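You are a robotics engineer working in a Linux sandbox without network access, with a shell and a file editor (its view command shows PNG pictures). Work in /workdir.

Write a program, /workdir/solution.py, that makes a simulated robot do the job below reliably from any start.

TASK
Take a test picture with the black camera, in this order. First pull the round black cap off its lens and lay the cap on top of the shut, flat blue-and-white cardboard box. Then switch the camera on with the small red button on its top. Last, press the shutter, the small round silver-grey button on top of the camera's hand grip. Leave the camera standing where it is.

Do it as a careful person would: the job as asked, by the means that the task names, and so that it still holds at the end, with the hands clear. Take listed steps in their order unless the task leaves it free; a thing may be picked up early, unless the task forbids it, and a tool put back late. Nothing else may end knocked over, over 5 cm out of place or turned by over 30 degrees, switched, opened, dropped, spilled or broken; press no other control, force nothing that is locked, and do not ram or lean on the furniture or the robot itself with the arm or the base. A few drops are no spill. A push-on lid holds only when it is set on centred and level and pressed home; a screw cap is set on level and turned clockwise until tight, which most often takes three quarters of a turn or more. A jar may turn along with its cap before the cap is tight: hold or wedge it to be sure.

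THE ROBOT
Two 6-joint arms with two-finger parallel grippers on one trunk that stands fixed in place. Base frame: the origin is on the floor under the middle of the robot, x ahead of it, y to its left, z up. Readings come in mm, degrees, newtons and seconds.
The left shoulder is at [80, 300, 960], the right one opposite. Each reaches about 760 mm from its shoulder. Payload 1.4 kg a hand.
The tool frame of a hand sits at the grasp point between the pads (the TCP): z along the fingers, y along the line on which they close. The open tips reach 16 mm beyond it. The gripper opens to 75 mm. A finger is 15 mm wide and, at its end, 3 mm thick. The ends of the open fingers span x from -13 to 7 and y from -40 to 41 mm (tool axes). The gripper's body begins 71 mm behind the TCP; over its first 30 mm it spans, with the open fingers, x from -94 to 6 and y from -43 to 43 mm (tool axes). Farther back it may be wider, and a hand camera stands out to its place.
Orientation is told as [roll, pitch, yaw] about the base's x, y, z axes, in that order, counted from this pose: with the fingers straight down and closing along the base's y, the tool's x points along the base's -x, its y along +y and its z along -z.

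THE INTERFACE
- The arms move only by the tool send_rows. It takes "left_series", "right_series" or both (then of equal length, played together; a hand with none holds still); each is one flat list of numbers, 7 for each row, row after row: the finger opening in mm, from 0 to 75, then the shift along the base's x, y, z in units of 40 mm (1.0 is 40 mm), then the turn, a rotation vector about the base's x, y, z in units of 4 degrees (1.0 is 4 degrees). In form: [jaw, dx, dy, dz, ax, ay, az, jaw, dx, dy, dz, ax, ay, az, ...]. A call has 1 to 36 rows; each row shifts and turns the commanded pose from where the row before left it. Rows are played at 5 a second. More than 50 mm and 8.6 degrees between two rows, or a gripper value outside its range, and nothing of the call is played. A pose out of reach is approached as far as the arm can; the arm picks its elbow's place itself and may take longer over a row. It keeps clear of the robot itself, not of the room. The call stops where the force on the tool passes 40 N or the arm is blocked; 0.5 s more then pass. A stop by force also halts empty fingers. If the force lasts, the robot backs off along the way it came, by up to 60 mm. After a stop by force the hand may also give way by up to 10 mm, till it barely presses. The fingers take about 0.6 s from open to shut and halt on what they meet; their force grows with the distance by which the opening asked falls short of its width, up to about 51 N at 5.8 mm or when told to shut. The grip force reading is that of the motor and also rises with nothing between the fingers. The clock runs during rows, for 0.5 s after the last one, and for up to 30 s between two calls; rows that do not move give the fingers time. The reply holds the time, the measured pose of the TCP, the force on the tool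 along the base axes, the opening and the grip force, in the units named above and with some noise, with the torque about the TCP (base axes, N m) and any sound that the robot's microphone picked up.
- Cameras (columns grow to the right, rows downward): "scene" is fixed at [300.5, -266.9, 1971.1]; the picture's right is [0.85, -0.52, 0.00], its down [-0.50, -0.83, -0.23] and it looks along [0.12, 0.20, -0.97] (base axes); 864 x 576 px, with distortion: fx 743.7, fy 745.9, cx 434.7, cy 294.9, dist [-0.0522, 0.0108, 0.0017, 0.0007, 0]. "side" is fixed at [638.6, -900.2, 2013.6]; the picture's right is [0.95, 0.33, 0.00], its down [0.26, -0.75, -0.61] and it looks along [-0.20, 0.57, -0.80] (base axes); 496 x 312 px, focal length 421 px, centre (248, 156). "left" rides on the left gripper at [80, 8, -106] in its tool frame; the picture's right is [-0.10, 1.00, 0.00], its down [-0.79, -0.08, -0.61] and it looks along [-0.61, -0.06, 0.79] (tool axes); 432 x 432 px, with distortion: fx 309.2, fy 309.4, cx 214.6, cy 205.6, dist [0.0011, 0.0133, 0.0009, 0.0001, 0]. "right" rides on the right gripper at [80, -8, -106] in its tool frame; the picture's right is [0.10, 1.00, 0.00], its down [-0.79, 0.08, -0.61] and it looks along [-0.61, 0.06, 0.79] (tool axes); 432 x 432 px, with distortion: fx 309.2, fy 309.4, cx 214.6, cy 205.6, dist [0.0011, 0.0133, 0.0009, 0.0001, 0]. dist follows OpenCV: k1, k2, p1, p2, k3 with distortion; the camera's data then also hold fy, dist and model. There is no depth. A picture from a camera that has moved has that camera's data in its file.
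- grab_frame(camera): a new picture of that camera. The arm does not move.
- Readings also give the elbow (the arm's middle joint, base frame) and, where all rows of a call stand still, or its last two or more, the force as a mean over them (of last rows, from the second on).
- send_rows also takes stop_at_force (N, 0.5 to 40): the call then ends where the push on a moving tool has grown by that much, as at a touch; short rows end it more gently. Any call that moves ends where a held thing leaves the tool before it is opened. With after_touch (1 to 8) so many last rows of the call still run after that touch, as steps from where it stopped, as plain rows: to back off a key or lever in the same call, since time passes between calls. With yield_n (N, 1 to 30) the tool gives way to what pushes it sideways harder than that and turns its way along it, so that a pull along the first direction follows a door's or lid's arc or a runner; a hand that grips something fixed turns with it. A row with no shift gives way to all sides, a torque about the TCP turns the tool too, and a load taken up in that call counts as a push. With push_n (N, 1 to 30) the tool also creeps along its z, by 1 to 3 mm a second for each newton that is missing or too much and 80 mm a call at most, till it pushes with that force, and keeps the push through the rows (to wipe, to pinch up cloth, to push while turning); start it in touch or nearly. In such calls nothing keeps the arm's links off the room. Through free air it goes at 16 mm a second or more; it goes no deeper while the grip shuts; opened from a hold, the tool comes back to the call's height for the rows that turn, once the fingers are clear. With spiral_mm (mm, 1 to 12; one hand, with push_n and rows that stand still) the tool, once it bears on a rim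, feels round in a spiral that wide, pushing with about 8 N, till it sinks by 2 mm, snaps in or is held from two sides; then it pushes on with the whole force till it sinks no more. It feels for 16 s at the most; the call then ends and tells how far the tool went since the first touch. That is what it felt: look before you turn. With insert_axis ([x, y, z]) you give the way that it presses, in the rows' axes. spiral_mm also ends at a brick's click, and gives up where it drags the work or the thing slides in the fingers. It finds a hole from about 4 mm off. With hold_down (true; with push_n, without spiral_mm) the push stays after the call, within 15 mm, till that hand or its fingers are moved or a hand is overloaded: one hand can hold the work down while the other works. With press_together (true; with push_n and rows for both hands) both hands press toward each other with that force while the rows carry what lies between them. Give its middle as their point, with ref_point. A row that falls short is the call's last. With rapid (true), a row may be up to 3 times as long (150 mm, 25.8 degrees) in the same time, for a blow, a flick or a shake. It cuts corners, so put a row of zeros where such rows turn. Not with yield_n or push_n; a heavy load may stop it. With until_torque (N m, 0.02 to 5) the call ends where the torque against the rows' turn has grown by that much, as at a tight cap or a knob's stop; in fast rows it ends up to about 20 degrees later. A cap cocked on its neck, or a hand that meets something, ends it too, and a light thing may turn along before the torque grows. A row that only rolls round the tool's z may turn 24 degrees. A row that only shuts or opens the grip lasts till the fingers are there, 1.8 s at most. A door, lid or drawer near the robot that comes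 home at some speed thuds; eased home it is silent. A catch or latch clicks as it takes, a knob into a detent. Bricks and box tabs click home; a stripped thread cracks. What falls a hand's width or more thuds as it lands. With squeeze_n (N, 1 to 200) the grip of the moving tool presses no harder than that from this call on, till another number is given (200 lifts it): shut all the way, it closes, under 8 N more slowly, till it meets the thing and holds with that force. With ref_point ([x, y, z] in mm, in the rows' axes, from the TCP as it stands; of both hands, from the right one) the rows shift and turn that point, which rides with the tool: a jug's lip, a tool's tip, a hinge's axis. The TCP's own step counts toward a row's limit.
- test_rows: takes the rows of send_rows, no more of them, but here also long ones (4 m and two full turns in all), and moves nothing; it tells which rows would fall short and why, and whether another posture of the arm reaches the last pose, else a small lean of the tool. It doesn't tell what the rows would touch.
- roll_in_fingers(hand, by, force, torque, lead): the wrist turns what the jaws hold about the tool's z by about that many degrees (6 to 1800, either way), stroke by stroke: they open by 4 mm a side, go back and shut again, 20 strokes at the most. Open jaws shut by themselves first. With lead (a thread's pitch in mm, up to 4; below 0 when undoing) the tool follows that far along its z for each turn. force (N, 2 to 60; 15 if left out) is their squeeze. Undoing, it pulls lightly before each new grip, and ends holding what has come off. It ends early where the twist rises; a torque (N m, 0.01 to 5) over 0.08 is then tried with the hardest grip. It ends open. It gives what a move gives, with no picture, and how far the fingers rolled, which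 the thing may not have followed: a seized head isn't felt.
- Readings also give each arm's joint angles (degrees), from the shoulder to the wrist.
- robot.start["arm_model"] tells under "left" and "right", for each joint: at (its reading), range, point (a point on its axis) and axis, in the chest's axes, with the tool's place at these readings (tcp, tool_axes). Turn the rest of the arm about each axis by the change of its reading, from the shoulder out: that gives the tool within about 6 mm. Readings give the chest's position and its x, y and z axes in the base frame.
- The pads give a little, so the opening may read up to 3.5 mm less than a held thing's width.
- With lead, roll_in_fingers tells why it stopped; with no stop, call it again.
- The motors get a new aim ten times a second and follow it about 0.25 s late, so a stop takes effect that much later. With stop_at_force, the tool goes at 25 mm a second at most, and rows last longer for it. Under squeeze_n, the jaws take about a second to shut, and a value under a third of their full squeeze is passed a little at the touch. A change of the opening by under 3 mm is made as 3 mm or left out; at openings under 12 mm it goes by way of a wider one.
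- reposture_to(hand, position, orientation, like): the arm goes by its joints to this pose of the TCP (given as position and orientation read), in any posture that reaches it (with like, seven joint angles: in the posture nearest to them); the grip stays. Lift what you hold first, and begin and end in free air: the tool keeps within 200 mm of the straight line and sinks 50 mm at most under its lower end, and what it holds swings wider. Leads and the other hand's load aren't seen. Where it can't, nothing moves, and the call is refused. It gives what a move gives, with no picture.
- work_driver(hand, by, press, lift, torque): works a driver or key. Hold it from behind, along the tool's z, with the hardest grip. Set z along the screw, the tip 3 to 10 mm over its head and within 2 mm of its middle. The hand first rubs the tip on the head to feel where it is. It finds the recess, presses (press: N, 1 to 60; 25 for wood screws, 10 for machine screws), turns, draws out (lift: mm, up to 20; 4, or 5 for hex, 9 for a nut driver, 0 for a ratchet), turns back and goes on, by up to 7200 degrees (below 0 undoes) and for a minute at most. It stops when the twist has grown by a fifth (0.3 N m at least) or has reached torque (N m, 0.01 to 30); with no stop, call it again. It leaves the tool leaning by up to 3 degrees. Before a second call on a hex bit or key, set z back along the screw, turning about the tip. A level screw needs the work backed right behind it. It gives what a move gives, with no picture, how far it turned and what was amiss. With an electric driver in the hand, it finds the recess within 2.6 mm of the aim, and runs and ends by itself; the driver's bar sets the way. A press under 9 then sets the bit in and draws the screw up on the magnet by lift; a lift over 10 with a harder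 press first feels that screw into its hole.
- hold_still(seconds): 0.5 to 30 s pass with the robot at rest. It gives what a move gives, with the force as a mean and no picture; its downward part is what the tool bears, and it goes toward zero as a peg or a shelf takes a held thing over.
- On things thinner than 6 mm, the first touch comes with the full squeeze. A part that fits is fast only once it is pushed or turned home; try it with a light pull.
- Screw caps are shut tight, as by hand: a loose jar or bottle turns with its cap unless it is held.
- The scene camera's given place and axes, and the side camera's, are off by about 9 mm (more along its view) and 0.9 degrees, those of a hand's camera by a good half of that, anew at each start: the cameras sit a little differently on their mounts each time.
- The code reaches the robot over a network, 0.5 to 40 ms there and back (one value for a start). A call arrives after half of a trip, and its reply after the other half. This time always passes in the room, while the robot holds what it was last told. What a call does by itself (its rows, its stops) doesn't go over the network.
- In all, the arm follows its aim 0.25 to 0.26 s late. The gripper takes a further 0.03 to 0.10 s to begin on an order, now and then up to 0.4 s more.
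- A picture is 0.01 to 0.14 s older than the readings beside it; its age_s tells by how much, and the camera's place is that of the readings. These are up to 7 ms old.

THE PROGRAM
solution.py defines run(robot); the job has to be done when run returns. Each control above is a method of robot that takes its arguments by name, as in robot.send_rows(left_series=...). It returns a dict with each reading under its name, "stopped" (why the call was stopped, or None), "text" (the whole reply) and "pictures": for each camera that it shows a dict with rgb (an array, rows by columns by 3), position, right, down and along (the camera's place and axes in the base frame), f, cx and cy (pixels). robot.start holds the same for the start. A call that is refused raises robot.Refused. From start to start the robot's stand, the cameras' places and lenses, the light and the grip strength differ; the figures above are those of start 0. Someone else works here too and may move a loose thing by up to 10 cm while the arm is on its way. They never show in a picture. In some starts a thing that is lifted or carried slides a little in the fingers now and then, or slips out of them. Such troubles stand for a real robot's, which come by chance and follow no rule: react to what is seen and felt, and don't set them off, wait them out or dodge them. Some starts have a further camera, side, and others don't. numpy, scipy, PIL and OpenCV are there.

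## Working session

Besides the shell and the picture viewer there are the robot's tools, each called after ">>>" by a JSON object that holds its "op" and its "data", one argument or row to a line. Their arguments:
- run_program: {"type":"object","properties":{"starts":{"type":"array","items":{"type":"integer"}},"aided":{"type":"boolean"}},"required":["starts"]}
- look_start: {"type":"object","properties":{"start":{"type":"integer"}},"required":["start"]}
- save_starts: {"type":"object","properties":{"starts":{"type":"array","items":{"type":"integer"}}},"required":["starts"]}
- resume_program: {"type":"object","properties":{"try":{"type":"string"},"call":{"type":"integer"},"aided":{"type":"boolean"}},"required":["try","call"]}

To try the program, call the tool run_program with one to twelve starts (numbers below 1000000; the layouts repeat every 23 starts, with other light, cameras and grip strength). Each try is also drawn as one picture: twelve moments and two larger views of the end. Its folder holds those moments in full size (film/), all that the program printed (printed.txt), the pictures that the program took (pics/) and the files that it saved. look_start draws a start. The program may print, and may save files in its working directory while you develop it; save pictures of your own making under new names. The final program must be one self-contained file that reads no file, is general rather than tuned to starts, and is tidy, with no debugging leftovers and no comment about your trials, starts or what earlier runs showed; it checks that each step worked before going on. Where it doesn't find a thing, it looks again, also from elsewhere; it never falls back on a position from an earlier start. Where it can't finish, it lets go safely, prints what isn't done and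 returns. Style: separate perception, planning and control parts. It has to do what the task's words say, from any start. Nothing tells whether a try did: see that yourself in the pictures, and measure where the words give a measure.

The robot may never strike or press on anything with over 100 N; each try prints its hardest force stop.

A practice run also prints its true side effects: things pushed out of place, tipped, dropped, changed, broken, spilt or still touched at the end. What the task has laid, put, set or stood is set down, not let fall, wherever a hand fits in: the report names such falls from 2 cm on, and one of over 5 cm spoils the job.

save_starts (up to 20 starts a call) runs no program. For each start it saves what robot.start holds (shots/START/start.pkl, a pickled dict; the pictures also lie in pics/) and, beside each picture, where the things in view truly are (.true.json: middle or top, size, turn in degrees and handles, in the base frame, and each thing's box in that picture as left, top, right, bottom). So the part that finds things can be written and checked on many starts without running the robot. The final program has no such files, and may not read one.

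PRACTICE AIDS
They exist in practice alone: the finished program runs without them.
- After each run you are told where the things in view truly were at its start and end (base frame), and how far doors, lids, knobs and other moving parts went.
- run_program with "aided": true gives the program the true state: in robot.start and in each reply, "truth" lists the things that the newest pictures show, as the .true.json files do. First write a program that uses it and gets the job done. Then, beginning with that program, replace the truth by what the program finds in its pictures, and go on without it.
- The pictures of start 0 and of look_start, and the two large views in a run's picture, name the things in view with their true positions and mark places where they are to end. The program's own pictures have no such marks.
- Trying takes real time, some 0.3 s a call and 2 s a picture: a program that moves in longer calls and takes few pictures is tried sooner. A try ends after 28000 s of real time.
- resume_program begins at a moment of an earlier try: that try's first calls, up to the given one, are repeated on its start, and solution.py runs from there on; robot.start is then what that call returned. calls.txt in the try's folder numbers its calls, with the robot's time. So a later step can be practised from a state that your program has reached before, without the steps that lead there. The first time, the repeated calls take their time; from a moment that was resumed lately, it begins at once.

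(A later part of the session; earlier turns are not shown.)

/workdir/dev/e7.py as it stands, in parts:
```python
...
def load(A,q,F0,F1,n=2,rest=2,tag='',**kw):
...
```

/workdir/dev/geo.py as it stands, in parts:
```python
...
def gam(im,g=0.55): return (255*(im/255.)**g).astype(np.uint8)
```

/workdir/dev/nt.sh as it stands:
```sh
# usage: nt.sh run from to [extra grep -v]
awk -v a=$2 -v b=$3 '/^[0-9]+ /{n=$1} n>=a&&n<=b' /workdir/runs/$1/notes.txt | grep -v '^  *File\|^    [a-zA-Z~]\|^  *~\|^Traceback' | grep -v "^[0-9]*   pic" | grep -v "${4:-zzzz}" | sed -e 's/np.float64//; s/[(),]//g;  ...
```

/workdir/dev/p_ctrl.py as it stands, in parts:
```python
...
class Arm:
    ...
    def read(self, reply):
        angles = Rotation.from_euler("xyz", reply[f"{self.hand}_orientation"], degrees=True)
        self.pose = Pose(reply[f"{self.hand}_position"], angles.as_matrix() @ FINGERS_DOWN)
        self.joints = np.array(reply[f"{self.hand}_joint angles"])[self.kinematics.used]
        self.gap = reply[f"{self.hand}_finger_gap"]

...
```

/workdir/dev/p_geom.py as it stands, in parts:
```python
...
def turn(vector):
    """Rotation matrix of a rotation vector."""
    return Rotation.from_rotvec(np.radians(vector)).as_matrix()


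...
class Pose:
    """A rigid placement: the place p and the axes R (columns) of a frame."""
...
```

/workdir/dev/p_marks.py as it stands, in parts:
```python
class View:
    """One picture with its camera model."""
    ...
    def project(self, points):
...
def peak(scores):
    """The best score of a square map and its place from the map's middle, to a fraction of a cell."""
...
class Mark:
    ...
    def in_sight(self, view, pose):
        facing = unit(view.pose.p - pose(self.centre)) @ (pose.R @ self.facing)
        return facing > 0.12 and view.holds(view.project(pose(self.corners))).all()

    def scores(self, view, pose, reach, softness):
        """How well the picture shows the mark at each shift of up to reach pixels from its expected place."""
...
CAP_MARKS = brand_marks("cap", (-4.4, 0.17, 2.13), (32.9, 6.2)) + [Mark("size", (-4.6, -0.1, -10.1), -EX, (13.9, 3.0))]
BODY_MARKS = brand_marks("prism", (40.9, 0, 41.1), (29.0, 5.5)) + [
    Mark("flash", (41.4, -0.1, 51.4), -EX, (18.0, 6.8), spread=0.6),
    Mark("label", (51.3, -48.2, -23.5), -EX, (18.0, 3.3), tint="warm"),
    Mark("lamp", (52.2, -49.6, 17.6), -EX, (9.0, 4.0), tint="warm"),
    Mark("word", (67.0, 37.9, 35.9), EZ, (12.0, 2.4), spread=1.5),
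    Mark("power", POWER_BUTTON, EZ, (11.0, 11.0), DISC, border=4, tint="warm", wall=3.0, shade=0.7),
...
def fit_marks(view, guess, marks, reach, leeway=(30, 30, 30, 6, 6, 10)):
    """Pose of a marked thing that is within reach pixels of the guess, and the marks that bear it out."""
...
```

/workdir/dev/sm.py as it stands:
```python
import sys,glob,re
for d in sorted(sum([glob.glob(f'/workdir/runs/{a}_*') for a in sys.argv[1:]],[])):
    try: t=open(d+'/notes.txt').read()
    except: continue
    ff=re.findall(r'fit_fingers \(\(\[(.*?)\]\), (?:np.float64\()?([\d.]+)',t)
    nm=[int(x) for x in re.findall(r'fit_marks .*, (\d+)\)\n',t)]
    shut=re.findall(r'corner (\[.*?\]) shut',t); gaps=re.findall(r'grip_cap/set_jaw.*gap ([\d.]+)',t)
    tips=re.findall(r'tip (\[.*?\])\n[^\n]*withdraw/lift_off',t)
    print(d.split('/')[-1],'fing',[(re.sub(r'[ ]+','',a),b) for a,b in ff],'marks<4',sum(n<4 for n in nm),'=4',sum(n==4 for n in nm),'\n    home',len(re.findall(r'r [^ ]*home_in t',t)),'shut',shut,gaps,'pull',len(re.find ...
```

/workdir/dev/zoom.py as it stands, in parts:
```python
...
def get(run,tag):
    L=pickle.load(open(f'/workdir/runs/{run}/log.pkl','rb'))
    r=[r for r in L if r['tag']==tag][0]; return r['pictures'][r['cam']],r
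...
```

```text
truly, at the start (base frame, mm): lens focus ring middle [457.0, -12.0, 937.0], turned to 0.0 degrees (shut 0.0, open 90.0); camera box middle [544.0, -414.0, 918.0], turned -104.0 degrees; camera power button middle [497.0, 42.0, 973.0], slid to -0.0 (shut 0.0, open 2.0); shutter button middle [474.0, 42.0, 973.0], slid to -0.0 (shut 0.0, open 2.0); rinse button middle [377.0, -296.0, 754.0], slid to -0.0 (shut 0.0, open 2.0); start button middle [377.0, -339.0, 756.0], slid to -0.0 (shut 0.0, open 2.0); washer power button middle [377.0, -376.0, 768.0], slid to -0.0 (shut 0.0, open 2.0); soak button middle [377.0, -259.0, 754.0], slid to -0.0 (shut 0.0, open 2.0); hot button middle [377.0, -222.0, 754.0], slid to -0.0 (shut 0.0, open 2.0); program dial middle [369.0, -461.0, 771.0], turned to 0.0 degrees (shut 0.0, open 324.0); latte mug middle [471.0, -207.0, 964.0], turned 166.0 degrees; camera box lid middle [544.0, -414.0, 939.0], turned to -0.0 degrees (shut 0.0, open 150.0); tea mug middle [541.0, -152.0, 954.0], turned 167.0 degrees; soap drawer middle [442.0, -46.0, 791.0], slid to 0.0 (shut 0.0, open 190.0); lens cap middle [435.0, -12.0, 937.0], turned -90.0 degrees; mode dial middle [512.0, -54.0, 978.0], turned to 0.0 degrees (shut 0.0, open 200.0)
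truly, at the end (base frame, mm): lens focus ring middle [457.0, -12.0, 937.0], turned to 0.0 degrees (shut 0.0, open 90.0); camera box middle [545.0, -413.0, 918.0], turned -104.0 degrees; camera power button middle [497.0, 42.0, 973.0], slid to -0.0 (shut 0.0, open 2.0); shutter button middle [474.0, 42.0, 973.0], slid to -0.0 (shut 0.0, open 2.0); latte mug middle [471.0, -207.0, 964.0], turned 166.0 degrees; tea mug middle [541.0, -152.0, 954.0], turned 167.0 degrees; lens cap middle [523.0, -403.0, 944.0], turned 138.0 degrees; mode dial middle [512.0, -54.0, 978.0], turned to 0.0 degrees (shut 0.0, open 200.0); camera box lid middle [545.0, -413.0, 939.0], turned to -0.0 degrees (shut 0.0, open 150.0); camera battery middle [525.0, 39.0, 962.0], turned -90.0 degrees; camera middle [501.0, -10.0, 948.0], turned -90.0 degrees; program dial middle [369.0, -461.0, 771.0], turned to 0.0 degrees (shut 0.0, open 324.0); soap drawer middle [442.0, -46.0, 791.0], slid to 0.0 (shut 0.0, open 190.0); left heat dial middle [712.0, -246.0, 1192.0], turned to 0.0 degrees (shut 0.0, open 300.0); fryer timer dial middle [706.0, -354.0, 1192.0], turned to 0.0 degrees (shut 0.0, open 300.0); left fryer drawer middle [728.0, -291.0, 992.0], slid to 0.0 (shut 0.0, open 200.0)
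truly, parts that move: lens focus ring turns from 0 (shut) to 90 (open) degrees: 0 at the start, 0 to 0.1 on the way, 0 at the end; camera power button slides from 0 (shut) to 2 (open) mm: -0 at the start, -0 to 2 on the way, -0 at the end; shutter button slides from 0 (shut) to 2 (open) mm: -0 at the start, -0 to 2 on the way, -0 at the end; rinse button slides from 0 (shut) to 2 (open) mm: -0 at the start, -0 to -0 on the way, -0 at the end; start button slides from 0 (shut) to 2 (open) mm: -0 at the start, -0 to -0 on the way, -0 at the end; washer power button slides from 0 (shut) to 2 (open) mm: -0 at the start, -0 to -0 on the way, -0 at the end; soak button slides from 0 (shut) to 2 (open) mm: -0 at the start, -0 to -0 on the way, -0 at the end; hot button slides from 0 (shut) to 2 (open) mm: -0 at the start, -0 to -0 on the way, -0 at the end

start 58: the program ran to its end; ended at 170 s after 122 calls; force stops 0; side effects: none; picture: runs/020_start58/film.png
truly, at the start (base frame, mm): lens focus ring middle [457.0, -12.0, 937.0], turned to 0.0 degrees (shut 0.0, open 90.0); camera box middle [544.0, -414.0, 918.0], turned -104.0 degrees; camera power button middle [497.0, 42.0, 973.0], slid to -0.0 (shut 0.0, open 2.0); shutter button middle [474.0, 42.0, 973.0], slid to -0.0 (shut 0.0, open 2.0); rinse button middle [377.0, -296.0, 754.0], slid to -0.0 (shut 0.0, open 2.0); start button middle [377.0, -339.0, 756.0], slid to -0.0 (shut 0.0, open 2.0); soak button middle [377.0, -259.0, 754.0], slid to -0.0 (shut 0.0, open 2.0); hot button middle [377.0, -222.0, 754.0], slid to -0.0 (shut 0.0, open 2.0); program dial middle [369.0, -461.0, 771.0], turned to 0.0 degrees (shut 0.0, open 324.0); latte mug middle [471.0, -207.0, 964.0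], turned 166.0 degrees; camera box lid middle [544.0, -414.0, 939.0], turned to -0.0 degrees (shut 0.0, open 150.0); tea mug middle [541.0, -152.0, 954.0], turned 167.0 degrees; soap drawer middle [442.0, -46.0, 791.0], slid to 0.0 (shut 0.0, open 190.0); lens cap middle [435.0, -12.0, 937.0], turned -90.0 degrees; mode dial middle [512.0, -54.0, 978.0], turned to 0.0 degrees (shut 0.0, open 200.0); camera battery middle [524.0, 39.0, 962.0], turned -90.0 degrees
truly, at the end (base frame, mm): lens focus ring middle [457.0, -12.0, 937.0], turned to 0.1 degrees (shut 0.0, open 90.0); camera box middle [544.0, -414.0, 918.0], turned -104.0 degrees; camera power button middle [497.0, 42.0, 973.0], slid to -0.0 (shut 0.0, open 2.0); shutter button middle [474.0, 42.0, 973.0], slid to -0.0 (shut 0.0, open 2.0); latte mug middle [471.0, -207.0, 964.0], turned 166.0 degrees; tea mug middle [541.0, -152.0, 954.0], turned 167.0 degrees; lens cap middle [518.0, -410.0, 944.0], turned 133.0 degrees; mode dial middle [512.0, -54.0, 978.0], turned to 0.0 degrees (shut 0.0, open 200.0); camera box lid middle [544.0, -414.0, 939.0], turned to -0.0 degrees (shut 0.0, open 150.0); camera battery middle [524.0, 39.0, 962.0], turned -90.0 degrees; camera middle [501.0, -10.0, 948.0], turned -90.0 degrees; soap drawer middle [442.0, -46.0, 791.0], slid to 0.0 (shut 0.0, open 190.0); program dial middle [369.0, -461.0, 771.0], turned to 0.0 degrees (shut 0.0, open 324.0); left heat dial middle [712.0, -246.0, 1192.0], turned to 0.0 degrees (shut 0.0, open 300.0); fryer timer dial middle [706.0, -354.0, 1192.0], turned to 0.0 degrees (shut 0.0, open 300.0); left fryer drawer middle [728.0, -291.0, 992.0], slid to 0.0 (shut 0.0, open 200.0)
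truly, parts that move: lens focus ring turns from 0 (shut) to 90 (open) degrees: 0 at the start, 0 to 0.1 on the way, 0.1 at the end; camera power button slides from 0 (shut) to 2 (open) mm: -0 at the start, -0 to 2 on the way, -0 at the end; shutter button slides from 0 (shut) to 2 (open) mm: -0 at the start, -0 to 2 on the way, -0 at the end; rinse button slides from 0 (shut) to 2 (open) mm: -0 at the start, -0 to -0 on the way, -0 at the end; start button slides from 0 (shut) to 2 (open) mm: -0 at the start, -0 to -0 on the way, -0 at the end; soak button slides from 0 (shut) to 2 (open) mm: -0 at the start, -0 to -0 on the way, -0 at the end; hot button slides from 0 (shut) to 2 (open) mm: -0 at the start, -0 to -0 on the way, -0 at the end; program dial turns from 0 (shut) to 324 (open) degrees: 0 at the start, 0 to 0 on the way, 0 at the end

start 59: the program ran to its end; ended at 162 s after 113 calls; force stops 0; side effects: none; picture: runs/020_start59/film.png
truly, at the start (base frame, mm): lens focus ring middle [457.0, -12.0, 937.0], turned to 0.0 degrees (shut 0.0, open 90.0); camera box middle [544.0, -414.0, 918.0], turned -104.0 degrees; camera power button middle [497.0, 42.0, 973.0], slid to -0.0 (shut 0.0, open 2.0); shutter button middle [474.0, 42.0, 973.0], slid to -0.0 (shut 0.0, open 2.0); rinse button middle [377.0, -296.0, 754.0], slid to -0.0 (shut 0.0, open 2.0); start button middle [377.0, -339.0, 756.0], slid to -0.0 (shut 0.0, open 2.0); washer power button middle [377.0, -376.0, 768.0], slid to -0.0 (shut 0.0, open 2.0); soak button middle [377.0, -259.0, 754.0], slid to -0.0 (shut 0.0, open 2.0); hot button middle [377.0, -222.0, 754.0], slid to -0.0 (shut 0.0, open 2.0); program dial middle [369.0, -461.0, 771.0],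 turned to 0.0 degrees (shut 0.0, open 324.0); latte mug middle [471.0, -207.0, 964.0], turned 166.0 degrees; camera box lid middle [544.0, -414.0, 939.0], turned to -0.0 degrees (shut 0.0, open 150.0); tea mug middle [541.0, -152.0, 954.0], turned 167.0 degrees; soap drawer middle [442.0, -46.0, 791.0], slid to 0.0 (shut 0.0, open 190.0); lens cap middle [435.0, -12.0, 937.0], turned -90.0 degrees; mode dial middle [512.0, -54.0, 978.0], turned to 0.0 degrees (shut 0.0, open 200.0)
truly, at the end (base frame, mm): lens focus ring middle [457.0, -12.0, 937.0], turned to 0.1 degrees (shut 0.0, open 90.0); camera box middle [544.0, -414.0, 918.0], turned -104.0 degrees; camera power button middle [497.0, 42.0, 973.0], slid to -0.0 (shut 0.0, open 2.0); shutter button middle [474.0, 42.0, 973.0], slid to -0.0 (shut 0.0, open 2.0); latte mug middle [471.0, -207.0, 964.0], turned 166.0 degrees; tea mug middle [541.0, -152.0, 954.0], turned 167.0 degrees; lens cap middle [518.0, -408.0, 944.0], turned 137.0 degrees; mode dial middle [512.0, -54.0, 978.0], turned to 0.0 degrees (shut 0.0, open 200.0); camera box lid middle [544.0, -414.0, 939.0], turned to -0.0 degrees (shut 0.0, open 150.0); camera battery middle [525.0, 39.0, 962.0], turned -90.0 degrees; camera middle [501.0, -10.0, 948.0], turned -90.0 degrees; soap drawer middle [442.0, -46.0, 791.0], slid to 0.0 (shut 0.0, open 190.0); program dial middle [369.0, -461.0, 771.0], turned to 0.0 degrees (shut 0.0, open 324.0); left heat dial middle [712.0, -246.0, 1192.0], turned to 0.0 degrees (shut 0.0, open 300.0); fryer timer dial middle [706.0, -354.0, 1192.0], turned to 0.0 degrees (shut 0.0, open 300.0); left fryer drawer middle [728.0, -291.0, 992.0], slid to 0.0 (shut 0.0, open 200.0)
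truly, parts that move: lens focus ring turns from 0 (shut) to 90 (open) degrees: 0 at the start, 0 to 0.1 on the way, 0.1 at the end; camera power button slides from 0 (shut) to 2 (open) mm: -0 at the start, -0 to 2 on the way, -0 at the end; shutter button slides from 0 (shut) to 2 (open) mm: -0 at the start, -0 to 2 on the way, -0 at the end; rinse button slides from 0 (shut) to 2 (open) mm: -0 at the start, -0 to -0 on the way, -0 at the end; start button slides from 0 (shut) to 2 (open) mm: -0 at the start, -0 to -0 on the way, -0 at the end; washer power button slides from 0 (shut) to 2 (open) mm: -0 at the start, -0 to -0 on the way, -0 at the end; soak button slides from 0 (shut) to 2 (open) mm: -0 at the start, -0 to -0 on the way, -0 at the end; hot button slides from 0 (shut) to 2 (open) mm: -0 at the start, -0 to -0 on the way, -0 at the end

start 60: the program ran to its end; ended at 160 s after 110 calls; force stops 0; side effects: none; picture: runs/020_start60/film.png
truly, at the start (base frame, mm): lens focus ring middle [457.0, -12.0, 937.0], turned to 0.0 degrees (shut 0.0, open 90.0); camera box middle [544.0, -414.0, 918.0], turned -104.0 degrees; camera power button middle [497.0, 42.0, 973.0], slid to -0.0 (shut 0.0, open 2.0); shutter button middle [474.0, 42.0, 973.0], slid to -0.0 (shut 0.0, open 2.0); rinse button middle [377.0, -296.0, 754.0], slid to -0.0 (shut 0.0, open 2.0); start button middle [377.0, -339.0, 756.0], slid to -0.0 (shut 0.0, open 2.0); soak button middle [377.0, -259.0, 754.0], slid to -0.0 (shut 0.0, open 2.0); hot button middle [377.0, -222.0, 754.0], slid to -0.0 (shut 0.0, open 2.0); program dial middle [369.0, -461.0, 771.0], turned to 0.0 degrees (shut 0.0, open 324.0); latte mug middle [471.0, -207.0, 964.0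], turned 166.0 degrees; camera box lid middle [544.0, -414.0, 939.0], turned to -0.0 degrees (shut 0.0, open 150.0); tea mug middle [541.0, -152.0, 954.0], turned 167.0 degrees; soap drawer middle [442.0, -46.0, 791.0], slid to 0.0 (shut 0.0, open 190.0); lens cap middle [435.0, -12.0, 937.0], turned -90.0 degrees; mode dial middle [512.0, -54.0, 978.0], turned to 0.0 degrees (shut 0.0, open 200.0); camera battery middle [524.0, 39.0, 962.0], turned -90.0 degrees
truly, at the end (base frame, mm): lens focus ring middle [457.0, -12.0, 937.0], turned to 0.0 degrees (shut 0.0, open 90.0); camera box middle [544.0, -414.0, 918.0], turned -104.0 degrees; camera power button middle [497.0, 42.0, 973.0], slid to -0.0 (shut 0.0, open 2.0); shutter button middle [474.0, 42.0, 973.0], slid to -0.0 (shut 0.0, open 2.0); latte mug middle [471.0, -207.0, 964.0], turned 166.0 degrees; tea mug middle [541.0, -152.0, 954.0], turned 167.0 degrees; lens cap middle [521.0, -409.0, 944.0], turned 138.0 degrees; mode dial middle [512.0, -54.0, 978.0], turned to 0.0 degrees (shut 0.0, open 200.0); camera box lid middle [544.0, -414.0, 939.0], turned to -0.0 degrees (shut 0.0, open 150.0); camera battery middle [525.0, 39.0, 962.0], turned -90.0 degrees; camera middle [501.0, -10.0, 948.0], turned -90.0 degrees; rinse button middle [377.0, -296.0, 754.0], slid to -0.0 (shut 0.0, open 2.0); soap drawer middle [442.0, -46.0, 791.0], slid to 0.0 (shut 0.0, open 190.0); program dial middle [369.0, -461.0, 771.0], turned to 0.0 degrees (shut 0.0, open 324.0); left heat dial middle [712.0, -246.0, 1192.0], turned to 0.0 degrees (shut 0.0, open 300.0); fryer timer dial middle [706.0, -354.0, 1192.0], turned to 0.0 degrees (shut 0.0, open 300.0)
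truly, parts that move: lens focus ring turns from 0 (shut) to 90 (open) degrees: 0 at the start, 0 to 0 on the way, 0 at the end; camera power button slides from 0 (shut) to 2 (open) mm: -0 at the start, -0 to 2 on the way, -0 at the end; shutter button slides from 0 (shut) to 2 (open) mm: -0 at the start, -0 to 2 on the way, -0 at the end; rinse button slides from 0 (shut) to 2 (open) mm: -0 at the start, -0 to -0 on the way, -0 at the end; start button slides from 0 (shut) to 2 (open) mm: -0 at the start, -0 to -0 on the way, -0 at the end; soak button slides from 0 (shut) to 2 (open) mm: -0 at the start, -0 to -0 on the way, -0 at the end; hot button slides from 0 (shut) to 2 (open) mm: -0 at the start, -0 to -0 on the way, -0 at the end; program dial turns from 0 (shut) to 324 (open) degrees: 0 at the start, 0 to 0 on the way, 0 at the end

start 61: the program ran to its end; ended at 178 s after 136 calls; force stops 0; side effects: none; picture: runs/020_start61/film.png
truly, at the start (base frame, mm): lens focus ring middle [457.0, -12.0, 937.0], turned to 0.0 degrees (shut 0.0, open 90.0); camera box middle [544.0, -414.0, 918.0], turned -104.0 degrees; camera power button middle [497.0, 42.0, 973.0], slid to -0.0 (shut 0.0, open 2.0); shutter button middle [474.0, 42.0, 973.0], slid to -0.0 (shut 0.0, open 2.0); rinse button middle [377.0, -296.0, 754.0], slid to -0.0 (shut 0.0, open 2.0); start button middle [377.0, -339.0, 756.0], slid to -0.0 (shut 0.0, open 2.0); soak button middle [377.0, -259.0, 754.0], slid to -0.0 (shut 0.0, open 2.0); washer power button middle [377.0, -376.0, 768.0], slid to -0.0 (shut 0.0, open 2.0); hot button middle [377.0, -222.0, 754.0], slid to -0.0 (shut 0.0, open 2.0); program dial middle [369.0, -461.0, 771.0], turned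 to 0.0 degrees (shut 0.0, open 324.0); latte mug middle [471.0, -207.0, 964.0], turned 166.0 degrees; camera box lid middle [544.0, -414.0, 939.0], turned to -0.0 degrees (shut 0.0, open 150.0); tea mug middle [541.0, -152.0, 954.0], turned 167.0 degrees; soap drawer middle [442.0, -46.0, 791.0], slid to 0.0 (shut 0.0, open 190.0); lens cap middle [435.0, -12.0, 937.0], turned -90.0 degrees; mode dial middle [512.0, -54.0, 978.0], turned to 0.0 degrees (shut 0.0, open 200.0)
truly, at the end (base frame, mm): lens focus ring middle [457.0, -12.0, 937.0], turned to 0.0 degrees (shut 0.0, open 90.0); camera box middle [544.0, -414.0, 918.0], turned -104.0 degrees; camera power button middle [497.0, 42.0, 973.0], slid to -0.0 (shut 0.0, open 2.0); shutter button middle [474.0, 42.0, 973.0], slid to -0.0 (shut 0.0, open 2.0); latte mug middle [471.0, -207.0, 964.0], turned 166.0 degrees; lens cap middle [515.0, -401.0, 944.0], turned 141.0 degrees; tea mug middle [541.0, -152.0, 954.0], turned 167.0 degrees; mode dial middle [512.0, -54.0, 978.0], turned to 0.0 degrees (shut 0.0, open 200.0); camera battery middle [525.0, 39.0, 962.0], turned -90.0 degrees; camera box lid middle [544.0, -414.0, 939.0], turned to -0.0 degrees (shut 0.0, open 150.0); camera middle [501.0, -10.0, 948.0], turned -90.0 degrees; soap drawer middle [442.0, -46.0, 791.0], slid to 0.0 (shut 0.0, open 190.0); program dial middle [369.0, -461.0, 771.0], turned to 0.0 degrees (shut 0.0, open 324.0); left heat dial middle [712.0, -246.0, 1192.0], turned to 0.0 degrees (shut 0.0, open 300.0); fryer timer dial middle [706.0, -354.0, 1192.0], turned to 0.0 degrees (shut 0.0, open 300.0); left fryer drawer middle [728.0, -291.0, 992.0], slid to 0.0 (shut 0.0, open 200.0)
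truly, parts that move: lens focus ring turns from 0 (shut) to 90 (open) degrees: 0 at the start, 0 to 0 on the way, 0 at the end; camera power button slides from 0 (shut) to 2 (open) mm: -0 at the start, -0 to 2 on the way, -0 at the end; shutter button slides from 0 (shut) to 2 (open) mm: -0 at the start, -0 to 2 on the way, -0 at the end; rinse button slides from 0 (shut) to 2 (open) mm: -0 at the start, -0 to -0 on the way, -0 at the end; start button slides from 0 (shut) to 2 (open) mm: -0 at the start, -0 to -0 on the way, -0 at the end; soak button slides from 0 (shut) to 2 (open) mm: -0 at the start, -0 to -0 on the way, -0 at the end; washer power button slides from 0 (shut) to 2 (open) mm: -0 at the start, -0 to -0 on the way, -0 at the end; hot button slides from 0 (shut) to 2 (open) mm: -0 at the start, -0 to -0 on the way, -0 at the end

start 62: the program ran to its end; ended at 99 s after 60 calls; force stops 0; side effects: none; picture: runs/020_start62/film.png
truly, at the start (base frame, mm): lens focus ring middle [457.0, -12.0, 937.0], turned to 0.0 degrees (shut 0.0, open 90.0); camera box middle [544.0, -414.0, 918.0], turned -104.0 degrees; camera power button middle [497.0, 42.0, 973.0], slid to -0.0 (shut 0.0, open 2.0); shutter button middle [474.0, 42.0, 973.0], slid to -0.0 (shut 0.0, open 2.0); rinse button middle [377.0, -296.0, 754.0], slid to -0.0 (shut 0.0, open 2.0); start button middle [377.0, -339.0, 756.0], slid to -0.0 (shut 0.0, open 2.0); soak button middle [377.0, -259.0, 754.0], slid to -0.0 (shut 0.0, open 2.0); washer power button middle [377.0, -376.0, 768.0], slid to -0.0 (shut 0.0, open 2.0); hot button middle [377.0, -222.0, 754.0], slid to -0.0 (shut 0.0, open 2.0); program dial middle [369.0, -461.0, 771.0],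 turned to 0.0 degrees (shut 0.0, open 324.0); latte mug middle [471.0, -207.0, 964.0], turned 166.0 degrees; camera box lid middle [544.0, -414.0, 939.0], turned to -0.0 degrees (shut 0.0, open 150.0); tea mug middle [541.0, -152.0, 954.0], turned 167.0 degrees; soap drawer middle [442.0, -46.0, 791.0], slid to 0.0 (shut 0.0, open 190.0); lens cap middle [435.0, -12.0, 937.0], turned -90.0 degrees; mode dial middle [512.0, -54.0, 978.0], turned to 0.0 degrees (shut 0.0, open 200.0)
truly, at the end (base frame, mm): lens focus ring middle [457.0, -12.0, 937.0], turned to 0.0 degrees (shut 0.0, open 90.0); camera box middle [544.0, -414.0, 918.0], turned -104.0 degrees; shutter button middle [474.0, 42.0, 973.0], slid to -0.0 (shut 0.0, open 2.0); mode dial middle [512.0, -54.0, 978.0], turned to 0.0 degrees (shut 0.0, open 200.0); camera battery middle [524.0, 39.0, 962.0], turned -90.0 degrees; camera middle [501.0, -10.0, 948.0], turned -90.0 degrees; lens cap middle [435.0, -12.0, 937.0], turned -90.0 degrees; tea mug middle [541.0, -152.0, 954.0], turned 167.0 degrees; latte mug middle [471.0, -207.0, 964.0], turned 166.0 degrees; tumbler middle [670.0, 60.0, 946.0], turned -90.0 degrees; soap drawer middle [442.0, -46.0, 791.0], slid to 0.0 (shut 0.0, open 190.0); camera box lid middle [544.0, -414.0, 939.0], turned to -0.0 degrees (shut 0.0, open 150.0); drink bottle middle [800.0, -122.0, 1018.0], turned -70.0 degrees; bottle cap middle [800.0, -122.0, 1122.0], turned -70.0 degrees; left heat dial middle [712.0, -246.0, 1192.0], turned to 0.0 degrees (shut 0.0, open 300.0); cereal bowl middle [840.0, 45.0, 934.0], turned -90.0 degrees
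truly, parts that move: lens focus ring turns from 0 (shut) to 90 (open) degrees: 0 at the start, 0 to 0 on the way, 0 at the end; camera power button slides from 0 (shut) to 2 (open) mm: -0 at the start, -0 to -0 on the way, -0 at the end; shutter button slides from 0 (shut) to 2 (open) mm: -0 at the start, -0 to -0 on the way, -0 at the end; rinse button slides from 0 (shut) to 2 (open) mm: -0 at the start, -0 to -0 on the way, -0 at the end; start button slides from 0 (shut) to 2 (open) mm: -0 at the start, -0 to -0 on the way, -0 at the end; soak button slides from 0 (shut) to 2 (open) mm: -0 at the start, -0 to -0 on the way, -0 at the end; washer power button slides from 0 (shut) to 2 (open) mm: -0 at the start, -0 to -0 on the way, -0 at the end; hot button slides from 0 (shut) to 2 (open) mm: -0 at the start, -0 to -0 on the way, -0 at the end
Trying again: the camera is not where it was.
Trying again: the camera is not where it was.
Trying again: the camera is not where it was.
Trying again: the camera is not where it was.
EXC Trouble('the camera is not where it was') (774, 'see_camera')

start 63: the program ran to its end; ended at 169 s after 119 calls; force stops 0; side effects: none; picture: runs/020_start63/film.png
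truly, at the start (base frame, mm): lens focus ring middle [457.0, -12.0, 937.0], turned to 0.0 degrees (shut 0.0, open 90.0); camera box middle [544.0, -414.0, 918.0], turned -104.0 degrees; camera power button middle [497.0, 42.0, 973.0], slid to -0.0 (shut 0.0, open 2.0); shutter button middle [474.0, 42.0, 973.0], slid to -0.0 (shut 0.0, open 2.0); rinse button middle [377.0, -296.0, 754.0], slid to -0.0 (shut 0.0, open 2.0); start button middle [377.0, -339.0, 756.0], slid to -0.0 (shut 0.0, open 2.0); soak button middle [377.0, -259.0, 754.0], slid to -0.0 (shut 0.0, open 2.0); washer power button middle [377.0, -376.0, 768.0], slid to -0.0 (shut 0.0, open 2.0); hot button middle [377.0, -222.0, 754.0], slid to -0.0 (shut 0.0, open 2.0); program dial middle [369.0, -461.0, 771.0], turned to 0.0 degrees (shut 0.0, open 324.0); latte mug middle [471.0, -207.0, 964.0], turned 166.0 degrees; camera box lid middle [544.0, -414.0, 939.0], turned to -0.0 degrees (shut 0.0, open 150.0); tea mug middle [541.0, -152.0, 954.0], turned 167.0 degrees; soap drawer middle [442.0, -46.0, 791.0], slid to 0.0 (shut 0.0, open 190.0); lens cap middle [435.0, -12.0, 937.0], turned -90.0 degrees; mode dial middle [512.0, -54.0, 978.0], turned to 0.0 degrees (shut 0.0, open 200.0)
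truly, at the end (base frame, mm): lens focus ring middle [457.0, -12.0, 937.0], turned to 0.0 degrees (shut 0.0, open 90.0); camera box middle [544.0, -414.0, 918.0], turned -104.0 degrees; camera power button middle [497.0, 42.0, 973.0], slid to -0.0 (shut 0.0, open 2.0); shutter button middle [474.0, 42.0, 973.0], slid to -0.0 (shut 0.0, open 2.0); latte mug middle [471.0, -207.0, 964.0], turned 166.0 degrees; tea mug middle [541.0, -152.0, 954.0], turned 167.0 degrees; lens cap middle [522.0, -406.0, 944.0], turned 140.0 degrees; mode dial middle [512.0, -54.0, 978.0], turned to 0.0 degrees (shut 0.0, open 200.0); camera box lid middle [544.0, -414.0, 939.0], turned to -0.0 degrees (shut 0.0, open 150.0); camera battery middle [525.0, 39.0, 962.0], turned -90.0 degrees; soak button middle [377.0, -259.0, 754.0], slid to -0.0 (shut 0.0, open 2.0); camera middle [501.0, -10.0, 948.0], turned -90.0 degrees; hot button middle [377.0, -222.0, 754.0], slid to -0.0 (shut 0.0, open 2.0); rinse button middle [377.0, -296.0, 754.0], slid to -0.0 (shut 0.0, open 2.0); start button middle [377.0, -339.0, 756.0], slid to -0.0 (shut 0.0, open 2.0); soap drawer middle [442.0, -46.0, 791.0], slid to 0.0 (shut 0.0, open 190.0)
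truly, parts that move: lens focus ring turns from 0 (shut) to 90 (open) degrees: 0 at the start, 0 to 0 on the way, 0 at the end; camera power button slides from 0 (shut) to 2 (open) mm: -0 at the start, -0 to 2 on the way, -0 at the end; shutter button slides from 0 (shut) to 2 (open) mm: -0 at the start, -0 to 2 on the way, -0 at the end; rinse button slides from 0 (shut) to 2 (open) mm: -0 at the start, -0 to -0 on the way, -0 at the end; start button slides from 0 (shut) to 2 (open) mm: -0 at the start, -0 to -0 on the way, -0 at the end; soak button slides from 0 (shut) to 2 (open) mm: -0 at the start, -0 to -0 on the way, -0 at the end; washer power button slides from 0 (shut) to 2 (open) mm: -0 at the start, -0 to -0 on the way, -0 at the end; hot button slides from 0 (shut) to 2 (open) mm: -0 at the start, -0 to -0 on the way, -0 at the end

start 64: the program ran to its end; ended at 167 s after 124 calls; force stops 0; side effects: none; picture: runs/020_start64/film.png
truly, at the start (base frame, mm): lens focus ring middle [457.0, -12.0, 937.0], turned to 0.0 degrees (shut 0.0, open 90.0); camera box middle [544.0, -414.0, 918.0], turned -104.0 degrees; camera power button middle [497.0, 42.0, 973.0], slid to -0.0 (shut 0.0, open 2.0); shutter button middle [474.0, 42.0, 973.0], slid to -0.0 (shut 0.0, open 2.0); rinse button middle [377.0, -296.0, 754.0], slid to -0.0 (shut 0.0, open 2.0); start button middle [377.0, -339.0, 756.0], slid to -0.0 (shut 0.0, open 2.0); soak button middle [377.0, -259.0, 754.0], slid to -0.0 (shut 0.0, open 2.0); hot button middle [377.0, -222.0, 754.0], slid to -0.0 (shut 0.0, open 2.0); program dial middle [369.0, -461.0, 771.0], turned to 0.0 degrees (shut 0.0, open 324.0); latte mug middle [471.0, -207.0, 964.0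], turned 166.0 degrees; camera box lid middle [544.0, -414.0, 939.0], turned to -0.0 degrees (shut 0.0, open 150.0); tea mug middle [541.0, -152.0, 954.0], turned 167.0 degrees; soap drawer middle [442.0, -46.0, 791.0], slid to 0.0 (shut 0.0, open 190.0); lens cap middle [435.0, -12.0, 937.0], turned -90.0 degrees; mode dial middle [512.0, -54.0, 978.0], turned to 0.0 degrees (shut 0.0, open 200.0); camera battery middle [524.0, 39.0, 962.0], turned -90.0 degrees
truly, at the end (base frame, mm): lens focus ring middle [457.0, -12.0, 937.0], turned to 0.0 degrees (shut 0.0, open 90.0); camera box middle [544.0, -414.0, 918.0], turned -104.0 degrees; camera power button middle [497.0, 42.0, 973.0], slid to -0.0 (shut 0.0, open 2.0); shutter button middle [474.0, 42.0, 973.0], slid to -0.0 (shut 0.0, open 2.0); latte mug middle [471.0, -207.0, 964.0], turned 166.0 degrees; tea mug middle [541.0, -152.0, 954.0], turned 167.0 degrees; mode dial middle [512.0, -54.0, 978.0], turned to 0.0 degrees (shut 0.0, open 200.0); lens cap middle [527.0, -411.0, 944.0], turned 132.0 degrees; camera box lid middle [544.0, -414.0, 939.0], turned to -0.0 degrees (shut 0.0, open 150.0); camera battery middle [525.0, 39.0, 962.0], turned -90.0 degrees; camera middle [501.0, -10.0, 948.0], turned -90.0 degrees; soak button middle [377.0, -259.0, 754.0], slid to -0.0 (shut 0.0, open 2.0); hot button middle [377.0, -222.0, 754.0], slid to -0.0 (shut 0.0, open 2.0); rinse button middle [377.0, -296.0, 754.0], slid to -0.0 (shut 0.0, open 2.0); start button middle [377.0, -339.0, 756.0], slid to -0.0 (shut 0.0, open 2.0); soap drawer middle [442.0, -46.0, 791.0], slid to 0.0 (shut 0.0, open 190.0)
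truly, parts that move: lens focus ring turns from 0 (shut) to 90 (open) degrees: 0 at the start, 0 to 0 on the way, 0 at the end; camera power button slides from 0 (shut) to 2 (open) mm: -0 at the start, -0 to 2 on the way, -0 at the end; shutter button slides from 0 (shut) to 2 (open) mm: -0 at the start, -0 to 2 on the way, -0 at the end; rinse button slides from 0 (shut) to 2 (open) mm: -0 at the start, -0 to -0 on the way, -0 at the end; start button slides from 0 (shut) to 2 (open) mm: -0 at the start, -0 to -0 on the way, -0 at the end; soak button slides from 0 (shut) to 2 (open) mm: -0 at the start, -0 to -0 on the way, -0 at the end; hot button slides from 0 (shut) to 2 (open) mm: -0 at the start, -0 to -0 on the way, -0 at the end; program dial turns from 0 (shut) to 324 (open) degrees: 0 at the start, 0 to 0 on the way, 0 at the end

start 65: the program ran to its end; ended at 158 s after 113 calls; force stops 0; side effects: none; picture: runs/020_start65/film.png
truly, at the start (base frame, mm): lens focus ring middle [457.0, -12.0, 937.0], turned to 0.0 degrees (shut 0.0, open 90.0); camera box middle [544.0, -414.0, 918.0], turned -104.0 degrees; camera power button middle [497.0, 42.0, 973.0], slid to -0.0 (shut 0.0, open 2.0); shutter button middle [474.0, 42.0, 973.0], slid to -0.0 (shut 0.0, open 2.0); rinse button middle [377.0, -296.0, 754.0], slid to -0.0 (shut 0.0, open 2.0); start button middle [377.0, -339.0, 756.0], slid to -0.0 (shut 0.0, open 2.0); soak button middle [377.0, -259.0, 754.0], slid to -0.0 (shut 0.0, open 2.0); hot button middle [377.0, -222.0, 754.0], slid to -0.0 (shut 0.0, open 2.0); program dial middle [369.0, -461.0, 771.0], turned to 0.0 degrees (shut 0.0, open 324.0); latte mug middle [471.0, -207.0, 964.0], turned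 166.0 degrees; camera box lid middle [544.0, -414.0, 939.0], turned to -0.0 degrees (shut 0.0, open 150.0); tea mug middle [541.0, -152.0, 954.0], turned 167.0 degrees; soap drawer middle [442.0, -46.0, 791.0], slid to 0.0 (shut 0.0, open 190.0); lens cap middle [435.0, -12.0, 937.0], turned -90.0 degrees; mode dial middle [512.0, -54.0, 978.0], turned to 0.0 degrees (shut 0.0, open 200.0); camera battery middle [524.0, 39.0, 962.0], turned -90.0 degrees
truly, at the end (base frame, mm): lens focus ring middle [457.0, -12.0, 937.0], turned to 0.2 degrees (shut 0.0, open 90.0); camera box middle [545.0, -414.0, 918.0], turned -104.0 degrees; camera power button middle [497.0, 42.0, 973.0], slid to -0.0 (shut 0.0, open 2.0); shutter button middle [474.0, 42.0, 973.0], slid to -0.0 (shut 0.0, open 2.0); latte mug middle [471.0, -207.0, 964.0], turned 166.0 degrees; tea mug middle [541.0, -152.0, 954.0], turned 167.0 degrees; mode dial middle [512.0, -54.0, 978.0], turned to 0.0 degrees (shut 0.0, open 200.0); lens cap middle [521.0, -408.0, 944.0], turned 137.0 degrees; camera box lid middle [545.0, -414.0, 939.0], turned to -0.0 degrees (shut 0.0, open 150.0); camera battery middle [524.0, 39.0, 962.0], turned -90.0 degrees; camera middle [501.0, -10.0, 948.0], turned -90.0 degrees; soap drawer middle [442.0, -46.0, 791.0], slid to 0.0 (shut 0.0, open 190.0); program dial middle [369.0, -461.0, 771.0], turned to 0.0 degrees (shut 0.0, open 324.0); left heat dial middle [712.0, -246.0, 1192.0], turned to 0.0 degrees (shut 0.0, open 300.0); fryer timer dial middle [706.0, -354.0, 1192.0], turned to 0.0 degrees (shut 0.0, open 300.0); left fryer drawer middle [728.0, -291.0, 992.0], slid to 0.0 (shut 0.0, open 200.0)
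truly, parts that move: lens focus ring turns from 0 (shut) to 90 (open) degrees: 0 at the start, 0 to 0.2 on the way, 0.2 at the end; camera power button slides from 0 (shut) to 2 (open) mm: -0 at the start, -0 to 2 on the way, -0 at the end; shutter button slides from 0 (shut) to 2 (open) mm: -0 at the start, -0 to 2 on the way, -0 at the end; rinse button slides from 0 (shut) to 2 (open) mm: -0 at the start, -0 to -0 on the way, -0 at the end; start button slides from 0 (shut) to 2 (open) mm: -0 at the start, -0 to -0 on the way, -0 at the end; soak button slides from 0 (shut) to 2 (open) mm: -0 at the start, -0 to -0 on the way, -0 at the end; hot button slides from 0 (shut) to 2 (open) mm: -0 at the start, -0 to -0 on the way, -0 at the end; program dial turns from 0 (shut) to 324 (open) degrees: 0 at the start, 0 to 0 on the way, 0 at the end
```

```bash
cd /workdir/dev; python3 sm.py 020 | cut -c1-230; for s in 55 56 62; do sh nt.sh 020_start$s 5 14; done; cat t_mk.py
```

```text
020_start54 fing [('-4.5,2.,5.6', '0.9'), ('1.1,2.1,-0.5', '0.68'), ('1.1,2.1,-0.5', '0.65')] marks<4 2 =4 6 
    home 4 shut [] ['57.6'] pull 5 pop 1 low 9 settle 9 [] clicks ['bear_down', 'bear_down'] 
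020_start55 fing [('1.5,-3.8,8.5', '0.91'), ('-3.1,3.,6.3', '0.66')] marks<4 11 =4 5 
    home 0 shut [] [] pull 0 pop 0 low 0 settle 0 [] clicks [] 
020_start56 fing [('4.2,1.6,7.', '0.93'), ('-2.4,2.9,4.7', '0.65')] marks<4 10 =4 2 
    home 0 shut [] [] pull 0 pop 0 low 0 settle 0 [] clicks [] 
020_start57 fing [('-0.,2.7,5.6', '0.87'), ('-1.6,-1.,0.6', '0.69'), ('-1.6,-1.,0.6', '0.68')] marks<4 2 =4 2 
    home 4 shut ['[ 0.4  0.  -1.1]'] ['57.5'] pull 6 pop 1 low 6 settle 8 [] clicks ['bear_down', 'bear_down'] 
020_start58 fing [('-0.7,0.1,2.8', '0.94'), ('0.2,2.9,-3.2', '0.65'), ('0.4,3.,-3.3', '0.67')] marks<4 2 =4 3 
    home 7 shut ['[ 1.1  0.1 -0.5]'] ['57.7'] pull 5 pop 1 low 8 settle 8 [] clicks ['bear_down', 'bear_down'] 
020_start59 fing [('0.7,-0.,1.9', '0.9'), ('-2.4,1.5,-4.9', '0.67'), ('-2.6,1.6,-4.9', '0.68')] marks<4 2 =4 1 
    home 3 shut ['[1.5 0.  2. ]'] ['57.7'] pull 5 pop 1 low 9 settle 8 [] clicks ['bear_down', 'bear_down'] 
020_start60 fing [('-3.7,2.4,3.9', '0.88'), ('2.,3.1,6.1', '0.65'), ('1.9,3.1,6.1', '0.65')] marks<4 2 =4 5 
    home 3 shut ['[0.6 0.  2. ]'] ['57.5'] pull 6 pop 1 low 8 settle 8 [] clicks ['bear_down', 'bear_down'] 
020_start61 fing [('-2.2,3.3,-7.2', '0.94'), ('-1.9,-5.6,-11.4', '0.73'), ('-2.2,-5.6,-11.3', '0.75')] marks<4 2 =4 1 
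    home 12 shut ['[-1.6  0.  -1.3]', '[2.7 0.1 0.3]'] ['56.8', '74.8', '57.8'] pull 6 pop 1 low 7 settle 9 [] clicks ['bear_down', 'bear_down'] 
020_start62 fing [('2.2,8.4,8.4', '0.92'), ('2.9,-1.7,-8.', '0.67')] marks<4 10 =4 5 
    home 0 shut [] [] pull 0 pop 0 low 0 settle 0 [] clicks [] 
020_start63 fing [('-0.9,-0.5,-1.2', '0.94'), ('-0.5,1.7,-4.5', '0.69'), ('-0.4,1.7,-4.4', '0.67')] marks<4 2 =4 1 
    home 4 shut ['[ 0.4  0.1 -0.8]'] ['57.6'] pull 6 pop 1 low 7 settle 8 [] clicks ['bear_down', 'bear_down'] 
020_start64 fing [('-1.3,3.7,-5.7', '0.92'), ('-0.1,1.5,-4.6', '0.66'), ('-0.1,1.5,-4.6', '0.68')] marks<4 2 =4 1 
    home 7 shut ['[ 0.8  0.  -1.3]'] ['57.8'] pull 5 pop 1 low 6 settle 8 [] clicks ['bear_down', 'bear_down'] 
020_start65 fing [('4.8,0.8,-5.8', '0.94'), ('1.3,-0.4,6.9', '0.63'), ('1.1,-0.4,6.9', '0.68')] marks<4 3 =4 2 
    home 4 shut ['[ 1.   0.1 -0.1]'] ['57.8'] pull 6 pop 1 low 8 settle 8 [] clicks ['bear_down', 'bear_down'] 
 spot_camera [423.1 -72.1 937.] [0. 0. 0.]
6 l pull_cap/steady_camera/reach_over [439.1 -16.7 1070.8] F [-6.7 3.9 -4.6] gap 0.0 q [36. 16. 78. 37. 76. -12.] 
 fm [442.8 -66.1 940.7] [0.3 -4.4 -1.1] 6
8 l pull_cap/steady_camera/reach_over [478. -47.2 1056.7] F [-4.4 3.2 -1.7] gap 0.0 q [37. 26. 67. 36. 77. -15.] 
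 fm [443.6 -64.3 939.7] [0.4 -5. -1.3] 4
10 l pull_cap/steady_camera/reach_over [496.9 -61. 1050.] F [-4.8 4.3 -2.9] gap 0.0 q [37. 31. 62. 35. 77. -15.] 
 fm [443.5 -63.6 939.3] [0.5 -5.4 -1.1] 3
 fm [443.5 -63.6 939.3] [0.6 -5.4 -1.1] 3
13 r stand_back/set_jaw [328.2 -248.8 1089.9] F [0.6 -0.9 0.8] gap 75.0 q [16. -26. 107. 55. 101. 11.] 
14 l stand_back/withdraw/shift [492. -54.1 1079.7] F [-3.6 2.2 -3.] gap 0.0 q [37. 31. 55. 42. 77. -16.] 
 spot_camera [444.1 -3.1 937.] [0. 0. 0.]
6 l pull_cap/steady_camera/reach_over [462.7 48.9 1073.6] F [-5.4 1.8 -3.5] gap 0.0 q [27. 18. 70. 50. 72. -20.] 
 fm [438.6 -19.4 946.1] [-1.7 -5.4 -3.2] 7
8 l pull_cap/steady_camera/reach_over [477.5 -0.1 1060.9] F [-2.7 2.4 -0.8] gap 0.0 q [32. 24. 66. 44. 72. -21.] 
 fm [439.8 -18. 945.7] [-2.2 -6.2 -3.5] 4
10 l pull_cap/steady_camera/reach_over [491.2 -12. 1057.3] F [-2.8 2.7 -2.8] gap 0.0 q [32. 27. 64. 42. 73. -21.] 
 fm [440.2 -16. 945.4] [-0.9 -6. -2.8] 3
 fm [440.2 -15.8 945.4] [-0.8 -6. -2.8] 3
13 r stand_back/set_jaw [329.2 -251.3 1088.5] F [3. -1.2 2.8] gap 75.0 q [15. -26. 108. 55. 101. 11.] 
14 l stand_back/withdraw/shift [485.7 -5.9 1090.5] F [-2.2 0.4 -2.1] gap 0.0 q [32. 27. 57. 49. 73. -21.] 
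 spot_camera [442.6 -6.1 937.] [0. 0. 0.]
6 l pull_cap/steady_camera/reach_over [459.6 47.5 1073.3] F [-4.4 1.8 -3.3] gap 0.0 q [28. 18. 71. 50. 71. -20.] 
 fm [434.8 -17.1 943.6] [-1.8 -2. -0.1] 6
8 l pull_cap/steady_camera/reach_over [479.8 4.4 1056.4] F [-5.2 3.8 -3.3] gap 0.0 q [31. 26. 65. 46. 72. -18.] 
 fm [435.1 -15. 943.3] [-2.1 -2.9 -0.7] 4
10 l pull_cap/steady_camera/reach_over [492.6 -7.1 1048.] F [-5.9 3.3 -2.2] gap 0.0 q [32. 29. 62. 44. 73. -18.] 
 fm [434. -12. 944.8] [-1.9 -3.3 -0.3] 2
 fm [435.6 -10.1 944.] [-2.5 -5.2 -2.6] 3
13 r stand_back/set_jaw [329.4 -250.7 1089.5] F [1.7 -0.5 2.1] gap 75.0 q [15. -26. 107. 55. 100. 11.] 
14 l stand_back/withdraw/shift [487.5 -0.7 1086.7] F [-4. 2.5 -3.1] gap 0.0 q [31. 29. 53. 53. 73. -18.] 
import sys,pickle,glob,re,collections
exec(''.join(open(f).read() for f in('p_geom.py','p_marks.py','p_fing.py','p_find.py','p_kin.py','p_plan.py')))
from multiprocessing import Pool
cv2.setNumThreads(1)
def one(d):
    L={r['n']:r for r in pickle.load(open(d+'/log.pkl','rb'))}; t=open(d+'/notes.txt').read(); out=collections.defaultdict(list)
    for n,cam,w,p,rv,k in re.findall(r'(\d+)   pic (left|right) (\S+) .*\n +fit_marks \(\(\(\[(.*?)\]\), \(\[(.*?)\]\)\), (\d+)\)',t):
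        if 'see_camera' not in w: continue
        key=cam[0]+':'+('press' if 'press' in w else 'hold' if cam=='left' else 'cap')
        if 'reach_over' in w or w.endswith('grip_cap/see_camera'): continue
        out[key].append((int(n),eval(p),eval(rv)))
    s=d[-7:]
    for key,items in out.items():
        n,p,rv=items[-1]; v=View(L[n]['pictures'][L[n]['cam']]); M=BODY_MARKS+(CAP_MARKS if key[0]=='r' else [])
        pose,f=fit_marks(v,Pose(p,turn(rv)),M,45); names={m.name for m,_,_ in f}
        s+=f"\n   {key} "+' '.join(f"{m.name.replace(' ','')}:{peak(m.scores(v,pose,3,.6))[0]:.2f}{'' if m.name in names else '!'}" for m in M if m.in_sight(v,pose))
    return s
with Pool(2) as p: print('\n'.join(p.map(one,sorted(sum([glob.glob(f'/workdir/runs/{a}') for a in sys.argv[1:]],[])))))
```

```bash
cd /workdir/dev; cat > t_mk2.py <<'E'
import sys,pickle,glob,re,collections
exec(''.join(open(f).read() for f in('p_geom.py','p_marks.py','p_fing.py','p_find.py','p_kin.py','p_plan.py')))
from mont import gam
ims=[]
for a in sys.argv[1:]:
    run,n=a.split(':'); n=int(n); d=f'/workdir/runs/{run}'
    L={r['n']:r for r in pickle.load(open(d+'/log.pkl','rb'))}; t=open(d+'/notes.txt').read()
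    p,rv=re.findall(rf'\n{n}   pic \S+ \S+ .*\n +fit_marks \(\(\(\[(.*?)\]\), \(\[(.*?)\]\)\)',t)[0]
    v=View(L[n]['pictures'][L[n]['cam']]); M=BODY_MARKS+CAP_MARKS
    pose,f=fit_marks(v,Pose(eval(p),turn(eval(rv))),M,45); names={m.name for m,_,_ in f}
    print(a,' '.join(f"{m.name.replace(' ','')}:{peak(m.scores(v,pose,3,.6))[0]:.2f}{'' if m.name in names else '!'}" for m in M if m.in_sight(v,pose)))
    im=cv2.resize(gam(L[n]['pictures'][L[n]['cam']]['rgb'],.65),None,fx=1.5,fy=1.5,interpolation=cv2.INTER_CUBIC)
    for m in M:
        if m.in_sight(v,pose): cv2.polylines(im,[(v.project(pose(m.corners))*1.5).round().astype(np.int32)],True,(0,255,0) if m.name in names else (255,0,0))
    ims.append(im[::-1,::-1])
while len(ims)%2: ims.append(ims[0]*0)
cv2.imwrite('z.png',np.vstack([np.hstack(ims[i:i+2]) for i in range(0,len(ims),2)])[:,:,::-1])
E
python3 t_mk2.py 020_start55:9 020_start55:11 020_start56:11 020_start62:11
```

```text
020_start55:9 prismleft:0.95 prismright:0.97 flash:0.96 lamp:0.94 dial:0.00!
020_start55:11 prismleft:0.94 prismright:0.95 flash:0.94 lamp:0.00! dial:0.00!
020_start56:11 prismleft:0.93 prismright:0.92 flash:0.91 lamp:0.00! dial:0.00!
020_start62:11 prismright:0.94 flash:0.92 lamp:0.62! dial:0.00!
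```

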